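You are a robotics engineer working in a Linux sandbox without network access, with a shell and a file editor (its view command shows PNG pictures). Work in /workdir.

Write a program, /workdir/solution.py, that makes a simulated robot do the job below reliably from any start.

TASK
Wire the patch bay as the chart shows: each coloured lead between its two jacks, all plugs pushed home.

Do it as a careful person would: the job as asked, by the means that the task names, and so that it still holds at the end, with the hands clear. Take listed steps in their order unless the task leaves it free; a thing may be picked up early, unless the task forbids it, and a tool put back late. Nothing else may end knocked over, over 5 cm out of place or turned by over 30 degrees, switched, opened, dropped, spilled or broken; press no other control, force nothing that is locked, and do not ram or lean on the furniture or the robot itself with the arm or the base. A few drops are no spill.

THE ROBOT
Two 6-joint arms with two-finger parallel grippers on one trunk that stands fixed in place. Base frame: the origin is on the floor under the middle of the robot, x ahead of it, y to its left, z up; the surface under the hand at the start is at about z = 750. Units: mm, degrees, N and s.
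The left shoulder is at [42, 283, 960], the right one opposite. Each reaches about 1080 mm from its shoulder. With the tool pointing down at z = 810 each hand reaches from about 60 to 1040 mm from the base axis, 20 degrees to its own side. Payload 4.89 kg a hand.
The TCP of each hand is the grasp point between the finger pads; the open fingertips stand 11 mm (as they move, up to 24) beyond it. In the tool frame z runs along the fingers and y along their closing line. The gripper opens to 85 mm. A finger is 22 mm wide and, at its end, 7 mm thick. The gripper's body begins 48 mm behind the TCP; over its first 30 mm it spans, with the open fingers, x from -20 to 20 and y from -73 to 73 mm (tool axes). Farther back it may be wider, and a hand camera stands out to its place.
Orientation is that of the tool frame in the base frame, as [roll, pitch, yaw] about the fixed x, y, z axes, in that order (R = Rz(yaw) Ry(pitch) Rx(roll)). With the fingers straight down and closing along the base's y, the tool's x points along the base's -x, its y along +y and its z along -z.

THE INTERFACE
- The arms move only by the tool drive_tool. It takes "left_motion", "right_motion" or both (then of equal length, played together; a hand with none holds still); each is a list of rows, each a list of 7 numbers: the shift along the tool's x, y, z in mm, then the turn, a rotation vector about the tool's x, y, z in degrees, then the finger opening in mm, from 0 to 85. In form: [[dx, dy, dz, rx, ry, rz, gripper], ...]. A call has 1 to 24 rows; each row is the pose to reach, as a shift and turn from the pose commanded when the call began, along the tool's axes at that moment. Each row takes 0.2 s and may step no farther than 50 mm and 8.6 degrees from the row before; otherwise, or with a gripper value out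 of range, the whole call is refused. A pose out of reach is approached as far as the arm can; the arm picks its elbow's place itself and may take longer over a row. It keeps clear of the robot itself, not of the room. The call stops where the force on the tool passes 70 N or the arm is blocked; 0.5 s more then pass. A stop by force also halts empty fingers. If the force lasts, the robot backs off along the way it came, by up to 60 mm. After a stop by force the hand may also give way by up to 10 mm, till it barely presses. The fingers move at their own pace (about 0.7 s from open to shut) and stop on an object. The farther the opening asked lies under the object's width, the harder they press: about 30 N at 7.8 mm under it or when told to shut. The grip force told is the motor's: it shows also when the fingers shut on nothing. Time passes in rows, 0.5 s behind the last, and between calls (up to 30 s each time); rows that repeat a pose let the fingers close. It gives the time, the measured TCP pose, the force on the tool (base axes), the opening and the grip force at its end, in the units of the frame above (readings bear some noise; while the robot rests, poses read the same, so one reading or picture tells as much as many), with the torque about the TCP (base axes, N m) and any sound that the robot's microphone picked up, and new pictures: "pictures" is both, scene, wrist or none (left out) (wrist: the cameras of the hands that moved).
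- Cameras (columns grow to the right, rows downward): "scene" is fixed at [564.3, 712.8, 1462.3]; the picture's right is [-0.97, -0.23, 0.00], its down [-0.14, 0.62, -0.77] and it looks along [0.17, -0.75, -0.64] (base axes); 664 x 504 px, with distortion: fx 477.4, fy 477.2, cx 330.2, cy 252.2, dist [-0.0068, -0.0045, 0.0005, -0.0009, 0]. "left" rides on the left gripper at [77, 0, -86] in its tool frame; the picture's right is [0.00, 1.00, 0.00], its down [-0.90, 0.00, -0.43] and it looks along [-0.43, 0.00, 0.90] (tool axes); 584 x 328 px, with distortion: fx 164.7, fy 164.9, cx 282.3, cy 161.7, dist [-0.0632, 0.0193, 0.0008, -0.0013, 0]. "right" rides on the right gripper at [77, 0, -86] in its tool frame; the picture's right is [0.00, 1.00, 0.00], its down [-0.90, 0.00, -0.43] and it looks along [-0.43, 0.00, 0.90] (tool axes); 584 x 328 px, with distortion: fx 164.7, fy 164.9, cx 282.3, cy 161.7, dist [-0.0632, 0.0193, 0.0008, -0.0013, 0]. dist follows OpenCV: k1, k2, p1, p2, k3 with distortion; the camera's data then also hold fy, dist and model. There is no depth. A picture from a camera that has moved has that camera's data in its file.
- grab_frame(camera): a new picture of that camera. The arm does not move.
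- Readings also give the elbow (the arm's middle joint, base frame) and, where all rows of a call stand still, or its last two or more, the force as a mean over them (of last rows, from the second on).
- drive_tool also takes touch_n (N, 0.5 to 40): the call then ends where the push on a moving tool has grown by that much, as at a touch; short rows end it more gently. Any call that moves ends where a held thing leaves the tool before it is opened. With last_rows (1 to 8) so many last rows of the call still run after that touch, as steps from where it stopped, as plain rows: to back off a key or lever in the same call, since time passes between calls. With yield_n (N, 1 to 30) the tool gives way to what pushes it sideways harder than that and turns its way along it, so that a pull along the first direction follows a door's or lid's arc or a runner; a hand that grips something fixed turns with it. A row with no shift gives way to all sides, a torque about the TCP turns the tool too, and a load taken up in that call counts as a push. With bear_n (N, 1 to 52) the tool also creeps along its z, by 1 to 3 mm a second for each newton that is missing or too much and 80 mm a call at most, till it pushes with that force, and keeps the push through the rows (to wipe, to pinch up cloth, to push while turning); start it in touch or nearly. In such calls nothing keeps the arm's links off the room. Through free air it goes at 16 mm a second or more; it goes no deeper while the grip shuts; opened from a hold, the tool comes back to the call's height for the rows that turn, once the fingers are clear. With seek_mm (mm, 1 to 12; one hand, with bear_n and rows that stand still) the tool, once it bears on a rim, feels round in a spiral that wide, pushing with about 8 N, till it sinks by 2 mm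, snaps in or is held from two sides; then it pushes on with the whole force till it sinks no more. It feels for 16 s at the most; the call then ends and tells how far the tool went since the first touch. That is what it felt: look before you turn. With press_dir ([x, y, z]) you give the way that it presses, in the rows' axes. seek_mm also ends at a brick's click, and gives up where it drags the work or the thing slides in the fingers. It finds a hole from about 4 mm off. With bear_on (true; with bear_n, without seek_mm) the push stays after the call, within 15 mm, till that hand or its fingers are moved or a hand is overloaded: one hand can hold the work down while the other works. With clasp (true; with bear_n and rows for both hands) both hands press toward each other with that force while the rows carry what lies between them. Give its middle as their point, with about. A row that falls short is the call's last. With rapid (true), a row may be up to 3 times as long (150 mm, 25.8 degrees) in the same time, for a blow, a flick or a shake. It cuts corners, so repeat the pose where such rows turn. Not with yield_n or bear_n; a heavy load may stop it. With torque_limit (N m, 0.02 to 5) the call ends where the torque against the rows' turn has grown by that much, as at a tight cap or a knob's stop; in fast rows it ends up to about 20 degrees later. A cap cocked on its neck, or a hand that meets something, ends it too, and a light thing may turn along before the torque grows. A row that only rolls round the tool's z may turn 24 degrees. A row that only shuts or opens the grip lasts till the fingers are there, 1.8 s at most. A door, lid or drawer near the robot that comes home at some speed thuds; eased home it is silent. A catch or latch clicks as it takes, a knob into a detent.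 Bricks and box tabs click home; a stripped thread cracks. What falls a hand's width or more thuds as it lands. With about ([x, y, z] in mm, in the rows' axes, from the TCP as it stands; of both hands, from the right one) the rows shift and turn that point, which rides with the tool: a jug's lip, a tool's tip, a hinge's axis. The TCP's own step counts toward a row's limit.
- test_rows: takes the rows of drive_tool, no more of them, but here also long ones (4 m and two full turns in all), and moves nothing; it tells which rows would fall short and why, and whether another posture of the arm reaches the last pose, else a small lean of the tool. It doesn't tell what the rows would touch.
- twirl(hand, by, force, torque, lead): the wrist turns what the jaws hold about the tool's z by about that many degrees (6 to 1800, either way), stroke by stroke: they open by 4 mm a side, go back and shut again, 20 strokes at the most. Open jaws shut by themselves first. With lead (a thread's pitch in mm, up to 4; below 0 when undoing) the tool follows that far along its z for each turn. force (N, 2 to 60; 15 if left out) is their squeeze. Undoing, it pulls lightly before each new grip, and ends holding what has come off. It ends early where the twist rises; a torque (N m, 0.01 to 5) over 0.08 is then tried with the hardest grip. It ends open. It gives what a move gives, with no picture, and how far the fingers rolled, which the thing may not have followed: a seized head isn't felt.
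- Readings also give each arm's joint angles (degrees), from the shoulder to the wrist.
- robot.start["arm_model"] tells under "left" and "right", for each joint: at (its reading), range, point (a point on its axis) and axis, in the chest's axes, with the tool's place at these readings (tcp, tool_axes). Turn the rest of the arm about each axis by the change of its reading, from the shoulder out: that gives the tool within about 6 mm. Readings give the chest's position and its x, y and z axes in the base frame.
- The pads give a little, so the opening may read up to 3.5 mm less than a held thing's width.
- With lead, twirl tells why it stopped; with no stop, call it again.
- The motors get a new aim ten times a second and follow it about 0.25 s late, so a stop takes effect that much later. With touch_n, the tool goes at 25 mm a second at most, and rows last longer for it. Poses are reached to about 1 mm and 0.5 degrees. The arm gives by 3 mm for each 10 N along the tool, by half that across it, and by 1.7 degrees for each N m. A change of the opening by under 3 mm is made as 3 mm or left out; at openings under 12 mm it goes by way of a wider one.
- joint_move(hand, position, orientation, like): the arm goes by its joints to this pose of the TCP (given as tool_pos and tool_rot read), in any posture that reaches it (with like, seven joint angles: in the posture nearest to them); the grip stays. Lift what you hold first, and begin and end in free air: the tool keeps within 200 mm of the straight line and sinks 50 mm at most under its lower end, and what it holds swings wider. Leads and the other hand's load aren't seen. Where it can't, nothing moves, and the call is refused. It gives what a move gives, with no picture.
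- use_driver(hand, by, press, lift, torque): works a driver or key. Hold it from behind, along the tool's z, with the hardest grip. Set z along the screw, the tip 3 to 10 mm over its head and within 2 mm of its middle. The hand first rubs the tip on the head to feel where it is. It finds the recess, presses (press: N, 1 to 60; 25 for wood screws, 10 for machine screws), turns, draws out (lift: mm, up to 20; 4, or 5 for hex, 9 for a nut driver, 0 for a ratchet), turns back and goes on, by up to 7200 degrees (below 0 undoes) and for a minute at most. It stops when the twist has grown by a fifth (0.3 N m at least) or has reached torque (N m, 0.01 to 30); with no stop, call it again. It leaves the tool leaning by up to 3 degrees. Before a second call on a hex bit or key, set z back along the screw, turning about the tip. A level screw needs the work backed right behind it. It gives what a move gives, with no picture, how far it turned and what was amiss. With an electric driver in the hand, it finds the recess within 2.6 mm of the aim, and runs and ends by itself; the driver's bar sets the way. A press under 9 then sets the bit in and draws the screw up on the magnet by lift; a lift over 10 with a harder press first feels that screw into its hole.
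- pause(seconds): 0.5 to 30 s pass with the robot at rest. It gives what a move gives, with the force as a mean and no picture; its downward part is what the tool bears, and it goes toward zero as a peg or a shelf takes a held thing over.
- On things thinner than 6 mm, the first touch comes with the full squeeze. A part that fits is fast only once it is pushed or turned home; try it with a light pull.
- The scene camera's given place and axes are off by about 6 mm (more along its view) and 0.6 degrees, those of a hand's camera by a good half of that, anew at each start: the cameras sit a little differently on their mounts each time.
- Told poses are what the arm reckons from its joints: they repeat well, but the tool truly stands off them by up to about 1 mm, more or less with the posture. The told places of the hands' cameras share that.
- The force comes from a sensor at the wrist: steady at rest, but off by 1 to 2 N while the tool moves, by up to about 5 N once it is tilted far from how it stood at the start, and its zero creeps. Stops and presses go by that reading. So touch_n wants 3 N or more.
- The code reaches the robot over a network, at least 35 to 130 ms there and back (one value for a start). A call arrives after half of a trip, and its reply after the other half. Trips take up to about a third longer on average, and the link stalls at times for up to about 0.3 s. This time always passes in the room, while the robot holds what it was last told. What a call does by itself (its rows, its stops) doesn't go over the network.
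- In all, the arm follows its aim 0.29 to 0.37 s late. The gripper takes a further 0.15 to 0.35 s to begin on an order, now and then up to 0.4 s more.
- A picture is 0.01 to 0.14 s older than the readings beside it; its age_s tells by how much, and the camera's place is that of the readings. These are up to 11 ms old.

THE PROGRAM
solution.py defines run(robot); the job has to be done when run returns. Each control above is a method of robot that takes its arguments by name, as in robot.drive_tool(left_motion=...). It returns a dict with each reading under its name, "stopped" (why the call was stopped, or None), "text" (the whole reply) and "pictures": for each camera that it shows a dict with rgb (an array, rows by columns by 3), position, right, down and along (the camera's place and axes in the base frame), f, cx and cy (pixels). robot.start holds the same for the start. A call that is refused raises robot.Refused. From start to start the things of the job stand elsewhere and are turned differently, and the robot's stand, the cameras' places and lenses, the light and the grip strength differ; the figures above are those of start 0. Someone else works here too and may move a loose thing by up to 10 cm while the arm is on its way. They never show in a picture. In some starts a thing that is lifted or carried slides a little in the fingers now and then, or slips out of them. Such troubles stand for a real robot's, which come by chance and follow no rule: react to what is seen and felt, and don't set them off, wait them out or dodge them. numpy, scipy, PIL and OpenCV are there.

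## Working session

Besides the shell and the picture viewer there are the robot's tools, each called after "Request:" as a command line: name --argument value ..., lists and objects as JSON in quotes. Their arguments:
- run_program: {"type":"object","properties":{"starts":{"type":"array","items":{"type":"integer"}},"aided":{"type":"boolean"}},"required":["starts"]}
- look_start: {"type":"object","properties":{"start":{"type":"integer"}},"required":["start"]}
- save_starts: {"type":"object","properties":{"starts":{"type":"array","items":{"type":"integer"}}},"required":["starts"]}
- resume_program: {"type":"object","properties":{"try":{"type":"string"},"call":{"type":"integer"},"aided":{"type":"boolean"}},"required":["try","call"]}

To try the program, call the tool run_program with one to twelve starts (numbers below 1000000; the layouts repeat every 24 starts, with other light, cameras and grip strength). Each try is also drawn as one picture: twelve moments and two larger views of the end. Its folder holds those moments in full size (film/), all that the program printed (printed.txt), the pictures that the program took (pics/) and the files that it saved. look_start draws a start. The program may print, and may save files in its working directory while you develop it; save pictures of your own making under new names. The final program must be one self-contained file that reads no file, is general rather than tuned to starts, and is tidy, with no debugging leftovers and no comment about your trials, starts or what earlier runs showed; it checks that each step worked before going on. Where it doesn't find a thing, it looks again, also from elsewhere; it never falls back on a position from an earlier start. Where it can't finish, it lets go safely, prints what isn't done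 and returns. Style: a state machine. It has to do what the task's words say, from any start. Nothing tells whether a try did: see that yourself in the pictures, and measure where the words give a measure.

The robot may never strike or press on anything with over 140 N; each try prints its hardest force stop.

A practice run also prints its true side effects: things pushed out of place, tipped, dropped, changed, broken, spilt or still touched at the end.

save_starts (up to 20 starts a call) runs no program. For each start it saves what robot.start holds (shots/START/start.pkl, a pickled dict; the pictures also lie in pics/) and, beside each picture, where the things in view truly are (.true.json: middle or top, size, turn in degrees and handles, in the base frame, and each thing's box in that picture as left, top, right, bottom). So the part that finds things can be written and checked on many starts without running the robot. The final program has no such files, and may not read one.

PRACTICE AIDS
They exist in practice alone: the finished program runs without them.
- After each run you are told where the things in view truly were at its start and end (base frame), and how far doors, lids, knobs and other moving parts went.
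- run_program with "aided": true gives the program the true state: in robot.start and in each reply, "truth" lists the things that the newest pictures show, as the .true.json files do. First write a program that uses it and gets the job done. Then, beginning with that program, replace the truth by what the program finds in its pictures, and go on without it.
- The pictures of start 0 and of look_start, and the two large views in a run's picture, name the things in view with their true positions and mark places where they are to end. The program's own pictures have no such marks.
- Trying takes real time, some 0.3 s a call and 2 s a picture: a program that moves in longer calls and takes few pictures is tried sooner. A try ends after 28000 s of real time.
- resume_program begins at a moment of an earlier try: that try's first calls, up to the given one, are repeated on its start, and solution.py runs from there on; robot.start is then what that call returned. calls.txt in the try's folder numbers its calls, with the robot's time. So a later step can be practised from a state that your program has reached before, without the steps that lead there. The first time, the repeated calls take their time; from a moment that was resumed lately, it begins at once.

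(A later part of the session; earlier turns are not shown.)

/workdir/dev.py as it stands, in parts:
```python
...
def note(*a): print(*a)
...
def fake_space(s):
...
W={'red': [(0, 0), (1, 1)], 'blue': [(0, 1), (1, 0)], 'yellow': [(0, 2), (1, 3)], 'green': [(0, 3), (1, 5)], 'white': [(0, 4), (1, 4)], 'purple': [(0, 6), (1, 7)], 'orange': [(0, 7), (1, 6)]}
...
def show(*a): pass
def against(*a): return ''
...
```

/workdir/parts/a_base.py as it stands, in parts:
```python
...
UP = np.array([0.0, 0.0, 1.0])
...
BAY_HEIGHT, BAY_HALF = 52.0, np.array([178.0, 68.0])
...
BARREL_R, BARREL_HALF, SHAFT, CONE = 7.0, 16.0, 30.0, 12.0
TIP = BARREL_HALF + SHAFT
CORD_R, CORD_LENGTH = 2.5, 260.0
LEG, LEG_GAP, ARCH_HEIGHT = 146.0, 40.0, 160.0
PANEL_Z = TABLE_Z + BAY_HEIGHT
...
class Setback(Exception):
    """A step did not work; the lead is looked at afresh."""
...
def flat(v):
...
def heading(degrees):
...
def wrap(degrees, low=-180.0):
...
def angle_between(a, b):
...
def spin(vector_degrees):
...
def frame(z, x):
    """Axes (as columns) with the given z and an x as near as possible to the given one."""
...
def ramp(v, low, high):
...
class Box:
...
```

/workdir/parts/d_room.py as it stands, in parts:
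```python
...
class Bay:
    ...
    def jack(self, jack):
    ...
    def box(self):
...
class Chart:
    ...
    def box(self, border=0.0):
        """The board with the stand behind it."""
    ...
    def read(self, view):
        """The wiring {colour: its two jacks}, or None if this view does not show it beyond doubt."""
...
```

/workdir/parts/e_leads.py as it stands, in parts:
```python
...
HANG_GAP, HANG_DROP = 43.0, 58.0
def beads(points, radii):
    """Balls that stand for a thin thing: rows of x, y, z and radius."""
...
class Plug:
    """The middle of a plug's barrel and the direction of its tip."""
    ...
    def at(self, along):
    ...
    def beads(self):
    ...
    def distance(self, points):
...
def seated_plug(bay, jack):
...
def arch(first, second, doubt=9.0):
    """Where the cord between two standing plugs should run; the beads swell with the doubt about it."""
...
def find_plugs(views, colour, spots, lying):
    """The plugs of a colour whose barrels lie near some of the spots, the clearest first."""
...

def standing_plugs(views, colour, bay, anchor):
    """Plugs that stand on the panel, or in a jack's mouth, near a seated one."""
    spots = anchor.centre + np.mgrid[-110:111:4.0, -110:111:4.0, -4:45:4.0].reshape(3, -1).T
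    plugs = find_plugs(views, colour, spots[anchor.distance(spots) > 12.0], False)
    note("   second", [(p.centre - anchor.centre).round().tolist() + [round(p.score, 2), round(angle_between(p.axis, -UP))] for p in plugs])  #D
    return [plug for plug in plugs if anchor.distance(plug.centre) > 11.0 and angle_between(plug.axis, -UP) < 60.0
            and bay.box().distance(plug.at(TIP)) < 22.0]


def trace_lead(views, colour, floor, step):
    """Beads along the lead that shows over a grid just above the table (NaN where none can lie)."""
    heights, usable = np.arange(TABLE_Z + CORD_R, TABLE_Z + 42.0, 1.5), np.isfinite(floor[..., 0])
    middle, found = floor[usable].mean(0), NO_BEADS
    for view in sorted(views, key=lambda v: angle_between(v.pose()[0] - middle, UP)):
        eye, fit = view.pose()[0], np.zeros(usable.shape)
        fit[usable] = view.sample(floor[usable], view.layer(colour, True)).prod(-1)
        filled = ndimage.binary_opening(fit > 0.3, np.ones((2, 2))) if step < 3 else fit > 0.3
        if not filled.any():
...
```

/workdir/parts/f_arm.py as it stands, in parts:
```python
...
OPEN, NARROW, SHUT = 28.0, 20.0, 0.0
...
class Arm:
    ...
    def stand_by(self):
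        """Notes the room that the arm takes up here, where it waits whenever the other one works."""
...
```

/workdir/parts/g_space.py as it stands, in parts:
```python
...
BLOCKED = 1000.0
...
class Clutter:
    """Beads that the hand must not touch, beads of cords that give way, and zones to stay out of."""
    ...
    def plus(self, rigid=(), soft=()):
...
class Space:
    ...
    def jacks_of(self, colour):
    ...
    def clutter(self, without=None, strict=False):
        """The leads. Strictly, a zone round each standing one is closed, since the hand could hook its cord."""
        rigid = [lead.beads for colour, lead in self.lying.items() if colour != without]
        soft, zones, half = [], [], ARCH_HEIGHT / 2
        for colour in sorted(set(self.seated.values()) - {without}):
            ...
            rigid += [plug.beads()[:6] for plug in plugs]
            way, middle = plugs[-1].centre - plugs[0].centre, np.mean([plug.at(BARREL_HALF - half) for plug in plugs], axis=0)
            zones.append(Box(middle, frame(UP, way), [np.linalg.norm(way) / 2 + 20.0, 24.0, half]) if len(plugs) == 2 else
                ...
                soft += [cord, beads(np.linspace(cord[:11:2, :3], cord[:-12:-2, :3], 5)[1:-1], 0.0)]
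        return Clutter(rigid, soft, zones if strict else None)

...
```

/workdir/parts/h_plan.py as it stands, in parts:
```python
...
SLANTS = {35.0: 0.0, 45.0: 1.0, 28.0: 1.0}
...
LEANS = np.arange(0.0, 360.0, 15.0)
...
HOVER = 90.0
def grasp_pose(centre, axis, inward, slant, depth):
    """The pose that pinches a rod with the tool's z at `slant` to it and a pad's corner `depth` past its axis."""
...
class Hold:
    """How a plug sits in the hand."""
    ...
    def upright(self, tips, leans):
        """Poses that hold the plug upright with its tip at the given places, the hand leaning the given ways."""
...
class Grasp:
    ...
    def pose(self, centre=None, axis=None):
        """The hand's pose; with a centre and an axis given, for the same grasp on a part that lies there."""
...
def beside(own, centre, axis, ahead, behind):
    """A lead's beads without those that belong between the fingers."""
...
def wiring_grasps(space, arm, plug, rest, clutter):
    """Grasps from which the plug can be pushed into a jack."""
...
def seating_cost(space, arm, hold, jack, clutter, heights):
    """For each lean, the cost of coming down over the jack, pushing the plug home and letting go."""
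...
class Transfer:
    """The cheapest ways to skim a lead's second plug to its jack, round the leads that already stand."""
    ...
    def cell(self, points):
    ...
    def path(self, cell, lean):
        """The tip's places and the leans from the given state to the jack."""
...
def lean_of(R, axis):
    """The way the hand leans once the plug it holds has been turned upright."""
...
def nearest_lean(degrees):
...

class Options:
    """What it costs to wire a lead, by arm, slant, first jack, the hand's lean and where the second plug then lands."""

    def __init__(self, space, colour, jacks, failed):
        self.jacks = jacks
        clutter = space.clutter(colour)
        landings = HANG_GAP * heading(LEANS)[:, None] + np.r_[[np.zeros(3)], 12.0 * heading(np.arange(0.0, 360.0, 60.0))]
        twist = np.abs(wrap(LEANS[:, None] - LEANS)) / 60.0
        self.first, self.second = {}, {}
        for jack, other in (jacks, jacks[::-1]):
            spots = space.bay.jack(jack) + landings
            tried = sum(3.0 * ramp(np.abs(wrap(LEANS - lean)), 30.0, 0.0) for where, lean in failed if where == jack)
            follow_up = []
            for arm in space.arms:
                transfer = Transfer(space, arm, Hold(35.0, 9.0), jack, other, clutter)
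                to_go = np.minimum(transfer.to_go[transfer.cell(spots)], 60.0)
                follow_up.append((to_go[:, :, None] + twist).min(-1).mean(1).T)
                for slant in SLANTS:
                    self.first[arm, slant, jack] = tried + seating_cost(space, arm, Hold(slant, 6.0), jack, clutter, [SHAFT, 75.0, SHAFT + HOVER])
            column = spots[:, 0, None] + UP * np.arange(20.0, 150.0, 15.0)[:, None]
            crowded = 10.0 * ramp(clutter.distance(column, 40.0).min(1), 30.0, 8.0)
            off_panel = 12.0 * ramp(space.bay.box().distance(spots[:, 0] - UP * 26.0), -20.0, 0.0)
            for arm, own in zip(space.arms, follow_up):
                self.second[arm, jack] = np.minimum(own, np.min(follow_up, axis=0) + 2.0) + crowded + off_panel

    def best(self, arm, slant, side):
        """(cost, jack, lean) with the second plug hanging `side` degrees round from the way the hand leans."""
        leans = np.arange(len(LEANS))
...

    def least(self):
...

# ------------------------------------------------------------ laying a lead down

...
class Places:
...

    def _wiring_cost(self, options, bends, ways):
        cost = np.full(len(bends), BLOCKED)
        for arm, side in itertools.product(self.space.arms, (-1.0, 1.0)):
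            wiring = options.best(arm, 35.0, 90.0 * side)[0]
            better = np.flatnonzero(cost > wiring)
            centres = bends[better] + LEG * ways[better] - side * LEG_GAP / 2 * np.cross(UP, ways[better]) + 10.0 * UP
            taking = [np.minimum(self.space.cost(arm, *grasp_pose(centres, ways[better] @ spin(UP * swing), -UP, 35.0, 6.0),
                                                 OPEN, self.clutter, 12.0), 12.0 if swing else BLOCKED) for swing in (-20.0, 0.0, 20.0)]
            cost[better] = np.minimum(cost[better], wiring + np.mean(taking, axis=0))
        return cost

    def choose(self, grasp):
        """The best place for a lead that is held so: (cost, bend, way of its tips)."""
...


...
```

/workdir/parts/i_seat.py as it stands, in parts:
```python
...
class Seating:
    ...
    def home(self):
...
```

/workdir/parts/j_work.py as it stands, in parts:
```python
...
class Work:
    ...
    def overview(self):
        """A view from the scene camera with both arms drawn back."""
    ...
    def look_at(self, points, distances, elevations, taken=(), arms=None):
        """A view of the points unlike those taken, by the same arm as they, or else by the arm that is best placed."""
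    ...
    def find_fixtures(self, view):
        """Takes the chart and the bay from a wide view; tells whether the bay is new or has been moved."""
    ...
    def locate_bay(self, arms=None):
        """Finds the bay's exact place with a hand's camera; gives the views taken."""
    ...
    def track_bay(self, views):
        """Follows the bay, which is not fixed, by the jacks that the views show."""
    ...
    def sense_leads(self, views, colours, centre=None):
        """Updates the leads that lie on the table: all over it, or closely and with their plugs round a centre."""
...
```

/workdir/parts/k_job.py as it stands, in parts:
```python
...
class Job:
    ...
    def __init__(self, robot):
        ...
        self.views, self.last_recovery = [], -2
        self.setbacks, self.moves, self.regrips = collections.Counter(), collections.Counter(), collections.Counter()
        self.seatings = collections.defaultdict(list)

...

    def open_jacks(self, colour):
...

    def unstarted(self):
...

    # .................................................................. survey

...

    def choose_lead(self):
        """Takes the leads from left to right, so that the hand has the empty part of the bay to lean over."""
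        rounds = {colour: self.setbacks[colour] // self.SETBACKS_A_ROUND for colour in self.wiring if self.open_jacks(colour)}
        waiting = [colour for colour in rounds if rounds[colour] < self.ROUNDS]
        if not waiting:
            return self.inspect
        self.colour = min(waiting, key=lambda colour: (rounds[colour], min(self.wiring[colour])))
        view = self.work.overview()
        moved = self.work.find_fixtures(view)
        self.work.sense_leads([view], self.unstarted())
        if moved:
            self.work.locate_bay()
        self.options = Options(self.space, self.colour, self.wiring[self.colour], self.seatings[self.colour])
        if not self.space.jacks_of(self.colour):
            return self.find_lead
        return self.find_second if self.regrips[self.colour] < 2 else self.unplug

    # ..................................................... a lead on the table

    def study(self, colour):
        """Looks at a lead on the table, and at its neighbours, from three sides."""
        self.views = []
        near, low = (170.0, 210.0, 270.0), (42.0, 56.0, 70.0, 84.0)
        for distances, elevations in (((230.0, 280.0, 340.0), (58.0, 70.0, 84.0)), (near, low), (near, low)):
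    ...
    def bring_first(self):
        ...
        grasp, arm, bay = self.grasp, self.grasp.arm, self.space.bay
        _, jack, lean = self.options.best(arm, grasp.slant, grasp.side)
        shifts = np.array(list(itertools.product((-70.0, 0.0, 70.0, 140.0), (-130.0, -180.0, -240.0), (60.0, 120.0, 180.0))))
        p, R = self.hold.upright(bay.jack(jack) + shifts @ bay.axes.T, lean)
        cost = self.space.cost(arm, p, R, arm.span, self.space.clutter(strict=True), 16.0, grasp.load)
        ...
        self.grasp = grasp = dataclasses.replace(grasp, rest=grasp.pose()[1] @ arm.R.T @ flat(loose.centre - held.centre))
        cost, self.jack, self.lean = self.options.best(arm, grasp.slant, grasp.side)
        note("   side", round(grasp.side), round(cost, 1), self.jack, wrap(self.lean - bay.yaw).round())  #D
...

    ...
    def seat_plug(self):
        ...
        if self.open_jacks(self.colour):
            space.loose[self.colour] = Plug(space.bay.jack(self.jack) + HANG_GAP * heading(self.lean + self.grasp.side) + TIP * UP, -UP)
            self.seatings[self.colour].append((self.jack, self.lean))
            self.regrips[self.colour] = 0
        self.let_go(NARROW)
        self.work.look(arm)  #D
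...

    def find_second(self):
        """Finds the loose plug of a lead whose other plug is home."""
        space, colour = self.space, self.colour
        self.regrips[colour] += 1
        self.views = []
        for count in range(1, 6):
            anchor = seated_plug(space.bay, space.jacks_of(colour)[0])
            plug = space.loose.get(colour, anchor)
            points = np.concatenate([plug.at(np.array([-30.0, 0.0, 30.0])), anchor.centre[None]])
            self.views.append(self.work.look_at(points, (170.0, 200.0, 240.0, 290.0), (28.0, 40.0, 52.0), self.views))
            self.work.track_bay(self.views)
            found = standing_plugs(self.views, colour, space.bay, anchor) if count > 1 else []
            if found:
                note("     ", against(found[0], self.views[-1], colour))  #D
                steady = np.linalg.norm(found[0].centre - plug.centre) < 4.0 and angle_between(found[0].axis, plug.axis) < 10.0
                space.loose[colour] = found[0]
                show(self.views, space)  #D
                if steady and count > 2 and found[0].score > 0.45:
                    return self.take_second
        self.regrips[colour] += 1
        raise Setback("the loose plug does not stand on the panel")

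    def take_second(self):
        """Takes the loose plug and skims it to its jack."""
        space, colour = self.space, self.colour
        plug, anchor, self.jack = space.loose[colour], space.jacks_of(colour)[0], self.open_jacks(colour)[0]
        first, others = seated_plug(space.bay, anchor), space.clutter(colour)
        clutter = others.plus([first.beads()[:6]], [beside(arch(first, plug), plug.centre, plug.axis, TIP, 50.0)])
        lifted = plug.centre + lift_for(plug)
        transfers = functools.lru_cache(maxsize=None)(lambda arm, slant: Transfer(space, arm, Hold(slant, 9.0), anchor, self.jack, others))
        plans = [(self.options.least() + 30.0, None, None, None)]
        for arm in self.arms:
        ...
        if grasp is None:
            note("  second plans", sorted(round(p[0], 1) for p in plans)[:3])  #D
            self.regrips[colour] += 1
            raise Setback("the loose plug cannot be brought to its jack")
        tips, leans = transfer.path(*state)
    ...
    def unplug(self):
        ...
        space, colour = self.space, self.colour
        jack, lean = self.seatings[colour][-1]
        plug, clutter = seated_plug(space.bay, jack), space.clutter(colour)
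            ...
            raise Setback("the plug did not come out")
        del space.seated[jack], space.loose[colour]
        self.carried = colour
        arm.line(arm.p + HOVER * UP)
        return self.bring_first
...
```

```bash
cd /workdir; cat > tmp/ed.py <<'E'
class F:
    def __init__(s,f): s.f='/workdir/parts/'+f if '/' not in f else f; s.s=open(s.f).read()
    def __enter__(s): return s
    def __exit__(s,t,*a):
        if t is None: open(s.f,'w').write(s.s)
    def sub(s,a,b):
        assert s.s.count(a)==1,(a[:70],s.s.count(a)); s.s=s.s.replace(a,b)
    def between(s,a,b,new):
        i=s.s.index(a); j=s.s.index(b,i) if b else len(s.s); s.s=s.s[:i]+new+s.s[j:]
E
cd tmp; python3 - <<'E'
from ed import F
with F('h_plan.py') as f:
    f.between('class Options:','# ------------------------------------------------------------ laying','''class Options:
    """What it costs to seat a lead's first plug, by arm, slant, the hand's lean and where the second plug comes to stand.

    The hand leans to the front right, over the empty part of the bay, and the second plug stands to the front left."""
    LANDING = -125.0

    def __init__(self, space, colour, jack, tried):
        bay, clutter = space.bay, space.clutter(colour)
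        again = sum(1.5 * ramp(np.abs(wrap(LEANS - lean)), 15.0, 0.0) for lean in tried)
        self.seating = {(arm, slant): again + seating_cost(space, arm, Hold(slant, 6.0), jack, clutter, [SHAFT, 75.0, SHAFT + HOVER])
                        for arm in space.arms for slant in SLANTS}
        spots = bay.jack(jack) + HANG_GAP * heading(LEANS)
        column = spots[:, None] + UP * np.arange(20.0, 150.0, 15.0)[:, None]
        crowded = 10.0 * ramp(clutter.distance(column, 40.0).min(1), 28.0, 8.0)
        off_panel = 12.0 * ramp(bay.box().distance(spots - UP * BAY_HEIGHT / 2), -22.0, 0.0)
        self.landing = crowded + off_panel + (wrap(LEANS - bay.yaw - self.LANDING) / 15.0) ** 2

    def best(self, arm, slant, side):
        """(cost, lean) with the second plug hanging `side` degrees round from the way the hand leans."""
        costs = self.seating[arm, slant] + self.landing[nearest_lean(LEANS + side)]
        return costs.min(), LEANS[np.argmin(costs)]

    def least(self):
        return min(self.best(arm, slant, -90.0)[0] + SLANTS[slant] for arm, slant in self.seating)


''')
    f.between('    def _wiring_cost(','    def choose(','''    def _wiring_cost(self, options, bends, ways):
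        centres = bends + LEG * ways + LEG_GAP / 2 * np.cross(UP, ways) + 10.0 * UP
        cost = np.full(len(bends), BLOCKED)
        for arm in self.space.arms:
            wiring = options.best(arm, 35.0, -90.0)[0]
            open_to = np.flatnonzero(cost > wiring)
            poses = {swing: grasp_pose(centres[open_to], ways[open_to] @ spin(UP * swing), -UP, 35.0, 6.0) for swing in (-20.0, 0.0, 20.0)}
            taking = [np.minimum(self.space.cost(arm, *pose, OPEN, self.clutter, 12.0), 12.0 if swing else BLOCKED) for swing, pose in poses.items()]
            cost[open_to] = np.minimum(cost[open_to], wiring + np.mean(taking, axis=0))
        return cost

''')
with F('g_space.py') as f:
    f.between('''            way, middle = plugs[-1]''','''        return Clutter(rigid, soft, zones''','''            if len(plugs) == 1:
                plugs.append(self.loose[colour])
                rigid.append(self.loose[colour].beads())
            cord = arch(*plugs)
            soft += [cord, beads(np.linspace(cord[:11:2, :3], cord[:-12:-2, :3], 5)[1:-1], 0.0)]
            feet = flat([plug.at(TIP) for plug in plugs] + [cord[13, :3]])
            axes = frame(UP, feet[1] - feet[0] + 1e-3)
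            low, high, doubt = (feet @ axes).min(0), (feet @ axes).max(0), 24.0 if plugs[1].score else 55.0
            zones.append(Box(axes @ (low + high) / 2 + UP * (PANEL_Z + ARCH_HEIGHT / 2), axes, (high - low) / 2 + [doubt, doubt, ARCH_HEIGHT / 2]))
''')
    f.sub('soft, zones, half = [], [], ARCH_HEIGHT / 2','soft, zones = [], []')
with F('a_base.py') as f: f.sub('146.0, 40.0, 160.0','146.0, 40.0, 170.0')
with F('e_leads.py') as f:
    f.between('def standing_plugs(','def trace_lead(','''def stands(plug, bay):
    """Whether a plug stands on its tip on the panel, or in a jack's mouth."""
    return angle_between(plug.axis, -UP) < 50.0 and bay.box().distance(plug.at(TIP)) < 10.0


def loose_plugs(views, colour, bay, anchor):
    """Plugs near a seated one, those that stand on the panel first; others count only if they show very clearly."""
    spots = anchor.centre + np.mgrid[-130:131:4.5, -130:131:4.5, -62:60:4.5].reshape(3, -1).T
    spots = spots[(anchor.distance(spots) > 12.0) & (bay.box().distance(spots) > 4.0)]
    raised = (np.abs(spots[:, 2] - PANEL_Z - 42.0) < 14.0) & (bay.box().distance(flat(spots) + UP * PANEL_Z) < 20.0)
    plugs = [plug for plug in find_plugs(views, colour, spots[raised], False) if stands(plug, bay)]
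    if not plugs or plugs[0].score < 0.5:
        plugs += [plug for plug in find_plugs(views, colour, spots[~raised], False) if plug.score > 0.55]
    note("   second", [((p.centre - anchor.centre) @ bay.axes).round().tolist() + [round(p.score, 2), (p.axis @ bay.axes)[:2].round(2).tolist()] for p in plugs])  #D
    return sorted((plug for plug in plugs if anchor.distance(plug.centre) > 11.0), key=lambda plug: -plug.score - 0.15 * stands(plug, bay))


''')
with F('k_job.py') as f:
    f.between('    def choose_lead(','    # ....................................................','''    def choose_lead(self):
        """The back row is filled first, from left to right; then the loose plugs are taken from right to left."""
        space = self.space

        def turn(colour):
            column = min(self.wiring[colour])[1]
            return self.setbacks[colour] // self.SETBACKS_A_ROUND, (1, -column) if colour in self.standing else (0, column)

        waiting = [colour for colour in self.wiring if self.open_jacks(colour) and turn(colour)[0] < self.ROUNDS]
        if not waiting:
            return self.inspect
        self.colour = colour = min(waiting, key=turn)
        view = self.work.overview()
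        moved = self.work.find_fixtures(view)
        self.work.sense_leads([view], self.unstarted())
        if moved:
            self.work.locate_bay()
        self.options = Options(space, colour, min(self.wiring[colour]), self.leans[colour])
        if not space.jacks_of(colour):
            return self.find_lead
        return self.find_second if self.misses[colour] < 3 else self.unplug

''')
    f.sub('''self.moves, self.regrips = ''','''self.moves, self.misses = ''')
    f.sub('''self.seatings = collections.defaultdict(list)''','''self.leans, self.standing = collections.defaultdict(list), set()''')
    f.sub('''        _, jack, lean = self.options.best(arm, grasp.slant, grasp.side)
''','''        self.jack, lean = min(self.wiring[self.colour]), self.options.best(arm, grasp.slant, grasp.side)[1]
''')
    f.sub('self.hold.upright(bay.jack(jack) + shifts','self.hold.upright(bay.jack(self.jack) + shifts')
    f.sub('cost, self.jack, self.lean = self.options.best','cost, self.lean = self.options.best')
    f.sub('''+ TIP * UP, -UP)
            self.seatings[self.colour].append((self.jack, self.lean))
            self.regrips[self.colour] = 0
''','''+ TIP * UP, -UP, 0.0)
            self.leans[self.colour].append(self.lean)
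            self.misses[self.colour] = 0
''')
    f.between('    def find_second(','    def take_second(','''    def find_second(self):
        """Finds the loose plug of a lead whose other plug is home. Until its turn comes, it has to stand on the panel."""
        space, colour = self.space, self.colour
        self.misses[colour] += 1
        self.views = []
        for count in range(1, 6):
            anchor, plug = seated_plug(space.bay, space.jacks_of(colour)[0]), space.loose[colour]
            points = np.concatenate([plug.at(np.array([-30.0, 0.0, 30.0])), anchor.centre[None]])
            self.views.append(self.work.look_at(points, (170.0, 200.0, 240.0, 290.0), (16.0, 28.0, 40.0, 52.0), self.views))
            self.work.track_bay(self.views)
            found = loose_plugs(self.views, colour, space.bay, anchor) if count > 1 else []
            if found:
                note("     ", against(found[0], self.views[-1], colour))  #D
                steady = np.linalg.norm(found[0].centre - plug.centre) < 4.0 and angle_between(found[0].axis, plug.axis) < 10.0
                space.loose[colour] = found[0]
                show(self.views, space)  #D
                if steady and count > 2 and found[0].score > 0.45:
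                    break
        else:
            self.misses[colour] += 1
            raise Setback("the loose plug was not found")
        if colour in self.standing:
            return self.take_second
        if not stands(space.loose[colour], space.bay) and len(self.leans[colour]) < 3:
            return self.unplug
        self.standing.add(colour)
        self.misses[colour] = 0
        return self.choose_lead

''')
    f.sub('plans = [(self.options.least() + 30.0, None, None, None)]','plans = [(60.0, None, None, None)]')
    f.sub('''            note("  second plans", sorted(round(p[0], 1) for p in plans)[:3])  #D
            self.regrips[colour] += 1
''','''            note("  second plans", sorted(round(p[0], 1) for p in plans)[:3])  #D
''')
    f.sub('jack, lean = self.seatings[colour][-1]','jack, lean = space.jacks_of(colour)[0], self.leans[colour][-1]')
    f.sub('''        del space.seated[jack], space.loose[colour]
''','''        del space.seated[jack], space.loose[colour]
        self.standing.discard(colour)
''')
E
cd ..; python3 build.py
cat > tmp/t_seq.py <<'E'
from dev import *
for s in map(int,sys.argv[1:]):
    sp,V,w=fake_space(s); bay=sp.bay
    for a in sp.arms: a.stand_by()
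    out=[]
    t=time.time()
    for c,j in W.items():
        o=Options(sp,c,j[0],[])
        b=min(((o.best(a,sl,-90)[0]+SLANTS[sl],a.name[0],sl,o.best(a,sl,-90)[1]) for a in sp.arms for sl in SLANTS),key=lambda x:x[0])
        out.append(f"{b[0]:.0f}{b[1]}{wrap(b[3]-sp.bay.yaw):.0f}")
        sp.seated[j[0]]=c; sp.loose[c]=Plug(bay.jack(j[0])+45*heading(b[3]-90)+TIP*UP,-UP)
    out.append('|')
    for c,j in list(W.items())[::-1]:
        plug=sp.loose[c]; first,others=seated_plug(bay,j[0]),sp.clutter(c)
        clutter = others.plus([first.beads()[:6]], [beside(arch(first, plug), plug.centre, plug.axis, TIP, 50.0)])
        plans=[]
        for arm in sp.arms:
            tr={sl:Transfer(sp,arm,Hold(sl,9.),j[0],j[1],others) for sl in SLANTS}
            for g in wiring_grasps(sp,arm,plug,first.centre-plug.centre,clutter):
                T=tr[g.slant]; st=T.cell(plug.centre),nearest_lean(lean_of(g.pose()[1],plug.axis)); plans.append((g.cost+T.to_go[st],g,T,st))
        cost,g,T,st=min(plans,key=lambda p:p[0]); tips,leans=T.path(*st); l=wrap(leans-bay.yaw)
        out.append(f"{c[0]}:{cost:.0f}({g.cost:.0f}){g.arm.name[0]}{g.slant:.0f} {l[0]:.0f}>{l[-1]:.0f}")
        sp.seated[j[1]]=c; del sp.loose[c]
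    print(s,' '.join(out),round(time.time()-t))
E
(./py tmp/t_seq.py 0 1 2 3 5 9 > tmp/o1.txt 2>&1 &  ./py tmp/t_seq.py 11 12 13 14 18 23 > tmp/o2.txt 2>&1; wait); cat tmp/o1.txt tmp/o2.txt
```

```text
2251 lines
0 2r-16 1r-31 1r-31 1r-31 1r-31 1r-31 1r-31 | o:1(0)l35 -76>-76 p:4(2)l45 -121>-106 w:1(0)l35 -76>-76 g:3(0)l35 -91>-91 y:1(0)l35 -91>-91 b:4(3)l35 -76>-76 r:4(1)l35 179>-91 5
1 2r-23 1r-23 1r-23 1r-23 1r-23 1r-38 1r-38 | o:1(0)l35 -83>-83 p:5(2)l45 -113>-98 w:1(0)l35 -83>-83 g:2(0)l35 -98>-98 y:1(0)l35 -98>-98 b:1(0)l35 -83>-83 r:3(0)l35 172>-83 5
2 2r-25 1r-25 1r-25 1r-25 1r-25 1r-40 6r-40 | o:1(0)r35 -55>-55 p:5(2)l45 -115>-100 w:1(0)l35 -70>-70 g:2(0)l35 -100>-85 y:1(0)l35 -85>-85 b:1(0)l35 -70>-70 r:3(0)l35 -175>-85 5
3 2l-23 1l-23 1l-23 2l-23 2l-38 1l-38 1l-38 | o:1(0)l35 -38>-38 p:5(1)l45 -113>-98 w:2(1)l35 -38>-68 g:2(0)l35 -98>-98 y:1(0)l35 -98>-98 b:1(0)l35 -83>-83 r:3(0)l35 172>-83 5
5 2r-16 1r-31 1r-31 1r-31 1r-31 1r-46 4r-46 | o:1(0)r35 -76>-76 p:5(2)r45 -106>-106 w:1(0)r35 -76>-76 g:3(0)r35 -91>-91 y:1(0)l35 -91>-91 b:4(3)l35 -76>-76 r:3(0)l35 164>-91 4
9 1r-20 1r-35 1r-35 1r-35 1r-35 1r-35 6r-50 | o:4(2)r35 -65>-65 p:5(2)r45 -125>-95 w:1(0)l35 -80>-80 g:2(0)l35 -95>-95 y:1(0)l35 -95>-95 b:4(3)l35 -65>-65 r:3(0)l35 175>-95 4
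11 2r-18 1r-33 1r-33 1r-33 1r-33 1r-33 2r-33 | o:1(0)r35 -63>-63 p:4(1)r45 -123>-93 w:1(0)r35 -78>-78 g:2(0)r35 -93>-93 y:1(0)l35 -93>-93 b:4(3)l35 -78>-78 r:3(0)l35 162>-93 5
12 2r-20 1r-35 1r-35 1r-35 1r-35 1r-35 1r-35 | o:1(0)r35 -50>-50 p:5(2)l45 -125>-95 w:1(0)l35 -80>-80 g:2(0)l35 -95>-95 y:1(0)l35 -95>-95 b:4(3)l35 -80>-80 r:3(0)l35 175>-95 5
13 3r-26 1r-26 1r-26 1r-26 1r-26 1r-41 3r-41 | o:1(0)r35 -56>-56 p:5(2)r45 -116>-101 w:1(0)l35 -71>-71 g:2(0)l35 -101>-86 y:1(0)l35 -86>-86 b:1(0)l35 -71>-71 r:3(0)l35 -176>-86 4
14 2r-20 1r-35 1r-35 1r-35 1r-35 1r-35 1r-35 | o:1(0)r35 -35>-35 p:5(2)r45 -125>-95 w:1(0)l35 -80>-80 g:2(0)l35 -95>-95 y:1(0)l35 -95>-95 b:4(3)l35 -65>-65 r:3(0)l35 175>-95 4
18 3r-13 1r-28 1r-28 1r-28 1r-28 2r-43 7r-43 | o:1(0)r35 -73>-73 p:5(2)r45 -118>-103 w:1(0)r35 -73>-73 g:3(1)l45 -103>-103 y:1(0)l35 -88>-88 b:5(3)l35 -88>-73 r:4(1)l45 167>-103 4
23 2r-21 1r-36 1r-36 1r-36 1r-36 1r-36 1r-36 | o:1(0)r35 -51>-51 p:5(2)l45 -126>-96 w:1(0)l35 -66>-66 g:2(0)l35 -96>-96 y:1(0)l35 -96>-96 b:4(3)l35 -66>-66 r:3(0)l35 174>-96 4
```

```bash
cd /workdir; ls; wc -l parts/*; cat build.py; cat devhead.py
```

```text
__pycache__
bak
build.py
dev.py
devhead.py
exp.py
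kin.py
lib0.py
parts
pics
py
runs
shots
solution.py
start0
tmp
   196 parts/a_base.py
    78 parts/b_hand.py
   138 parts/c_view.py
   220 parts/d_room.py
   251 parts/e_leads.py
   117 parts/f_arm.py
   259 parts/g_space.py
   329 parts/h_plan.py
    92 parts/i_seat.py
   161 parts/j_work.py
   361 parts/k_job.py
  2202 total
import glob,sys,re
parts=[open(f).read() for f in sorted(glob.glob('/workdir/parts/*.py'))]
text=''.join(parts)
if 'final' in sys.argv:
    text=''.join(l for l in text.splitlines(True) if not l.rstrip().endswith('#D'))
else:
    text+=open('/workdir/devhead.py').read()
    for extra in sys.argv[1:]: text+='\n'+open(extra).read()
compile(text,'solution.py','exec')
open('/workdir/solution.py','w').write(text); print(len(text.splitlines()),'lines')


import pickle as _pk, time as _tm, os as _os, traceback as _tb
_D = {"t": 0.0, "n": 0, "log": None, "t0": _tm.time(), "calls": 0}
np.set_printoptions(suppress=True, linewidth=200, legacy="1.25") if np.__version__ >= "2" else np.set_printoptions(suppress=True, linewidth=200)
def note(*a):
    if _D["log"] is None: _D["log"] = open("log.txt", "w")
    print(f"[{_D['t']:6.1f} c{_D['calls']} p{_D['n']}]", *a, file=_D["log"], flush=True)
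def watch(robot):
    for name in ("drive_tool", "grab_frame", "pause"):
        def wrapped(*a, _f=getattr(robot, name), **k):
            r = _f(*a, **k); _D["t"] = r.get("time_s", _D["t"]); _D["calls"] += 1
            if r.get("stopped") and "touch_n" not in k: note("    STOPPED", r["stopped"])
            return r
        setattr(robot, name, wrapped)
def _truth(truth, col):
    out = []
    for t in truth or []:
        if t["name"] == col + " plug":
            y = np.radians(t["yaw"]); ti = np.radians(t["tilt"])
            a = np.array([np.sin(y) * np.sin(ti), -np.cos(y) * np.sin(ti), -np.cos(ti)])
            out.append((np.array(t["centre"]) - 9 * a, a))
    return out
def against(p, view, colour):
    truth = _truth(getattr(view, "truth", None), colour)
    if not truth: return "-"
    c, a = min(truth, key=lambda q: np.linalg.norm(q[0] - p.centre)); d = p.centre - c; al = d @ a
    return f"TRUE along {al:.1f} off {(d - al * a).round(1)} ang {angle_between(a, p.axis):.1f}"
def dump(view, reply, arm, space):
    _D["n"] += 1; view.n = _D["n"]; view.truth = reply.get("truth"); _os.makedirs("d", exist_ok=True)
    d = {k: v for k, v in reply["pictures"][view.camera.name].items() if k != "rgb"}
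    d.update(truth=view.truth, cam=view.camera.name, mount=view.camera.mount.copy(), gain=view.camera.gain, mat_level=view.camera.mat_level,
             arms={a.name: (a.p, a.R, a.width) for a in space.arms}, seated=dict(space.seated),
             loose={c: (p.centre, p.axis) for c, p in space.loose.items()},
             lying={c: (l.cord, [(p.centre, p.axis) for p in l.plugs]) for c, l in space.lying.items()},
             bay=space.bay and (space.bay.centre, space.bay.yaw), chart=space.chart and (space.chart.foot, space.chart.yaw), table=vars(space.table))
    _pk.dump(d, open(f"d/{view.n:03d}.pkl", "wb"))
    cv2.imwrite(f"d/{view.n:03d}.png", reply["pictures"][view.camera.name]["rgb"][..., ::-1])
def show(views, space):
    for v in views:
        im = np.ascontiguousarray((np.clip(v.rgb, 0, 1) * 255).astype(np.uint8)[..., ::-1])
        px = lambda p: tuple(np.clip(v.project(p), -5000, 5000).round().astype(int).tolist())
        ps = list(space.loose.values())
        for l in space.lying.values():
            for b in l.cord: cv2.circle(im, px(b[:3]), 1, (255, 0, 255), -1)
            ps += l.plugs
        for p in ps:
            cv2.line(im, px(p.at(-16.)), px(p.at(16.)), (255, 255, 0), 1); cv2.circle(im, px(p.at(TIP)), 2, (0, 255, 255), 1)
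        cv2.imwrite(f"d/o{v.n:03d}.jpg", im)
```

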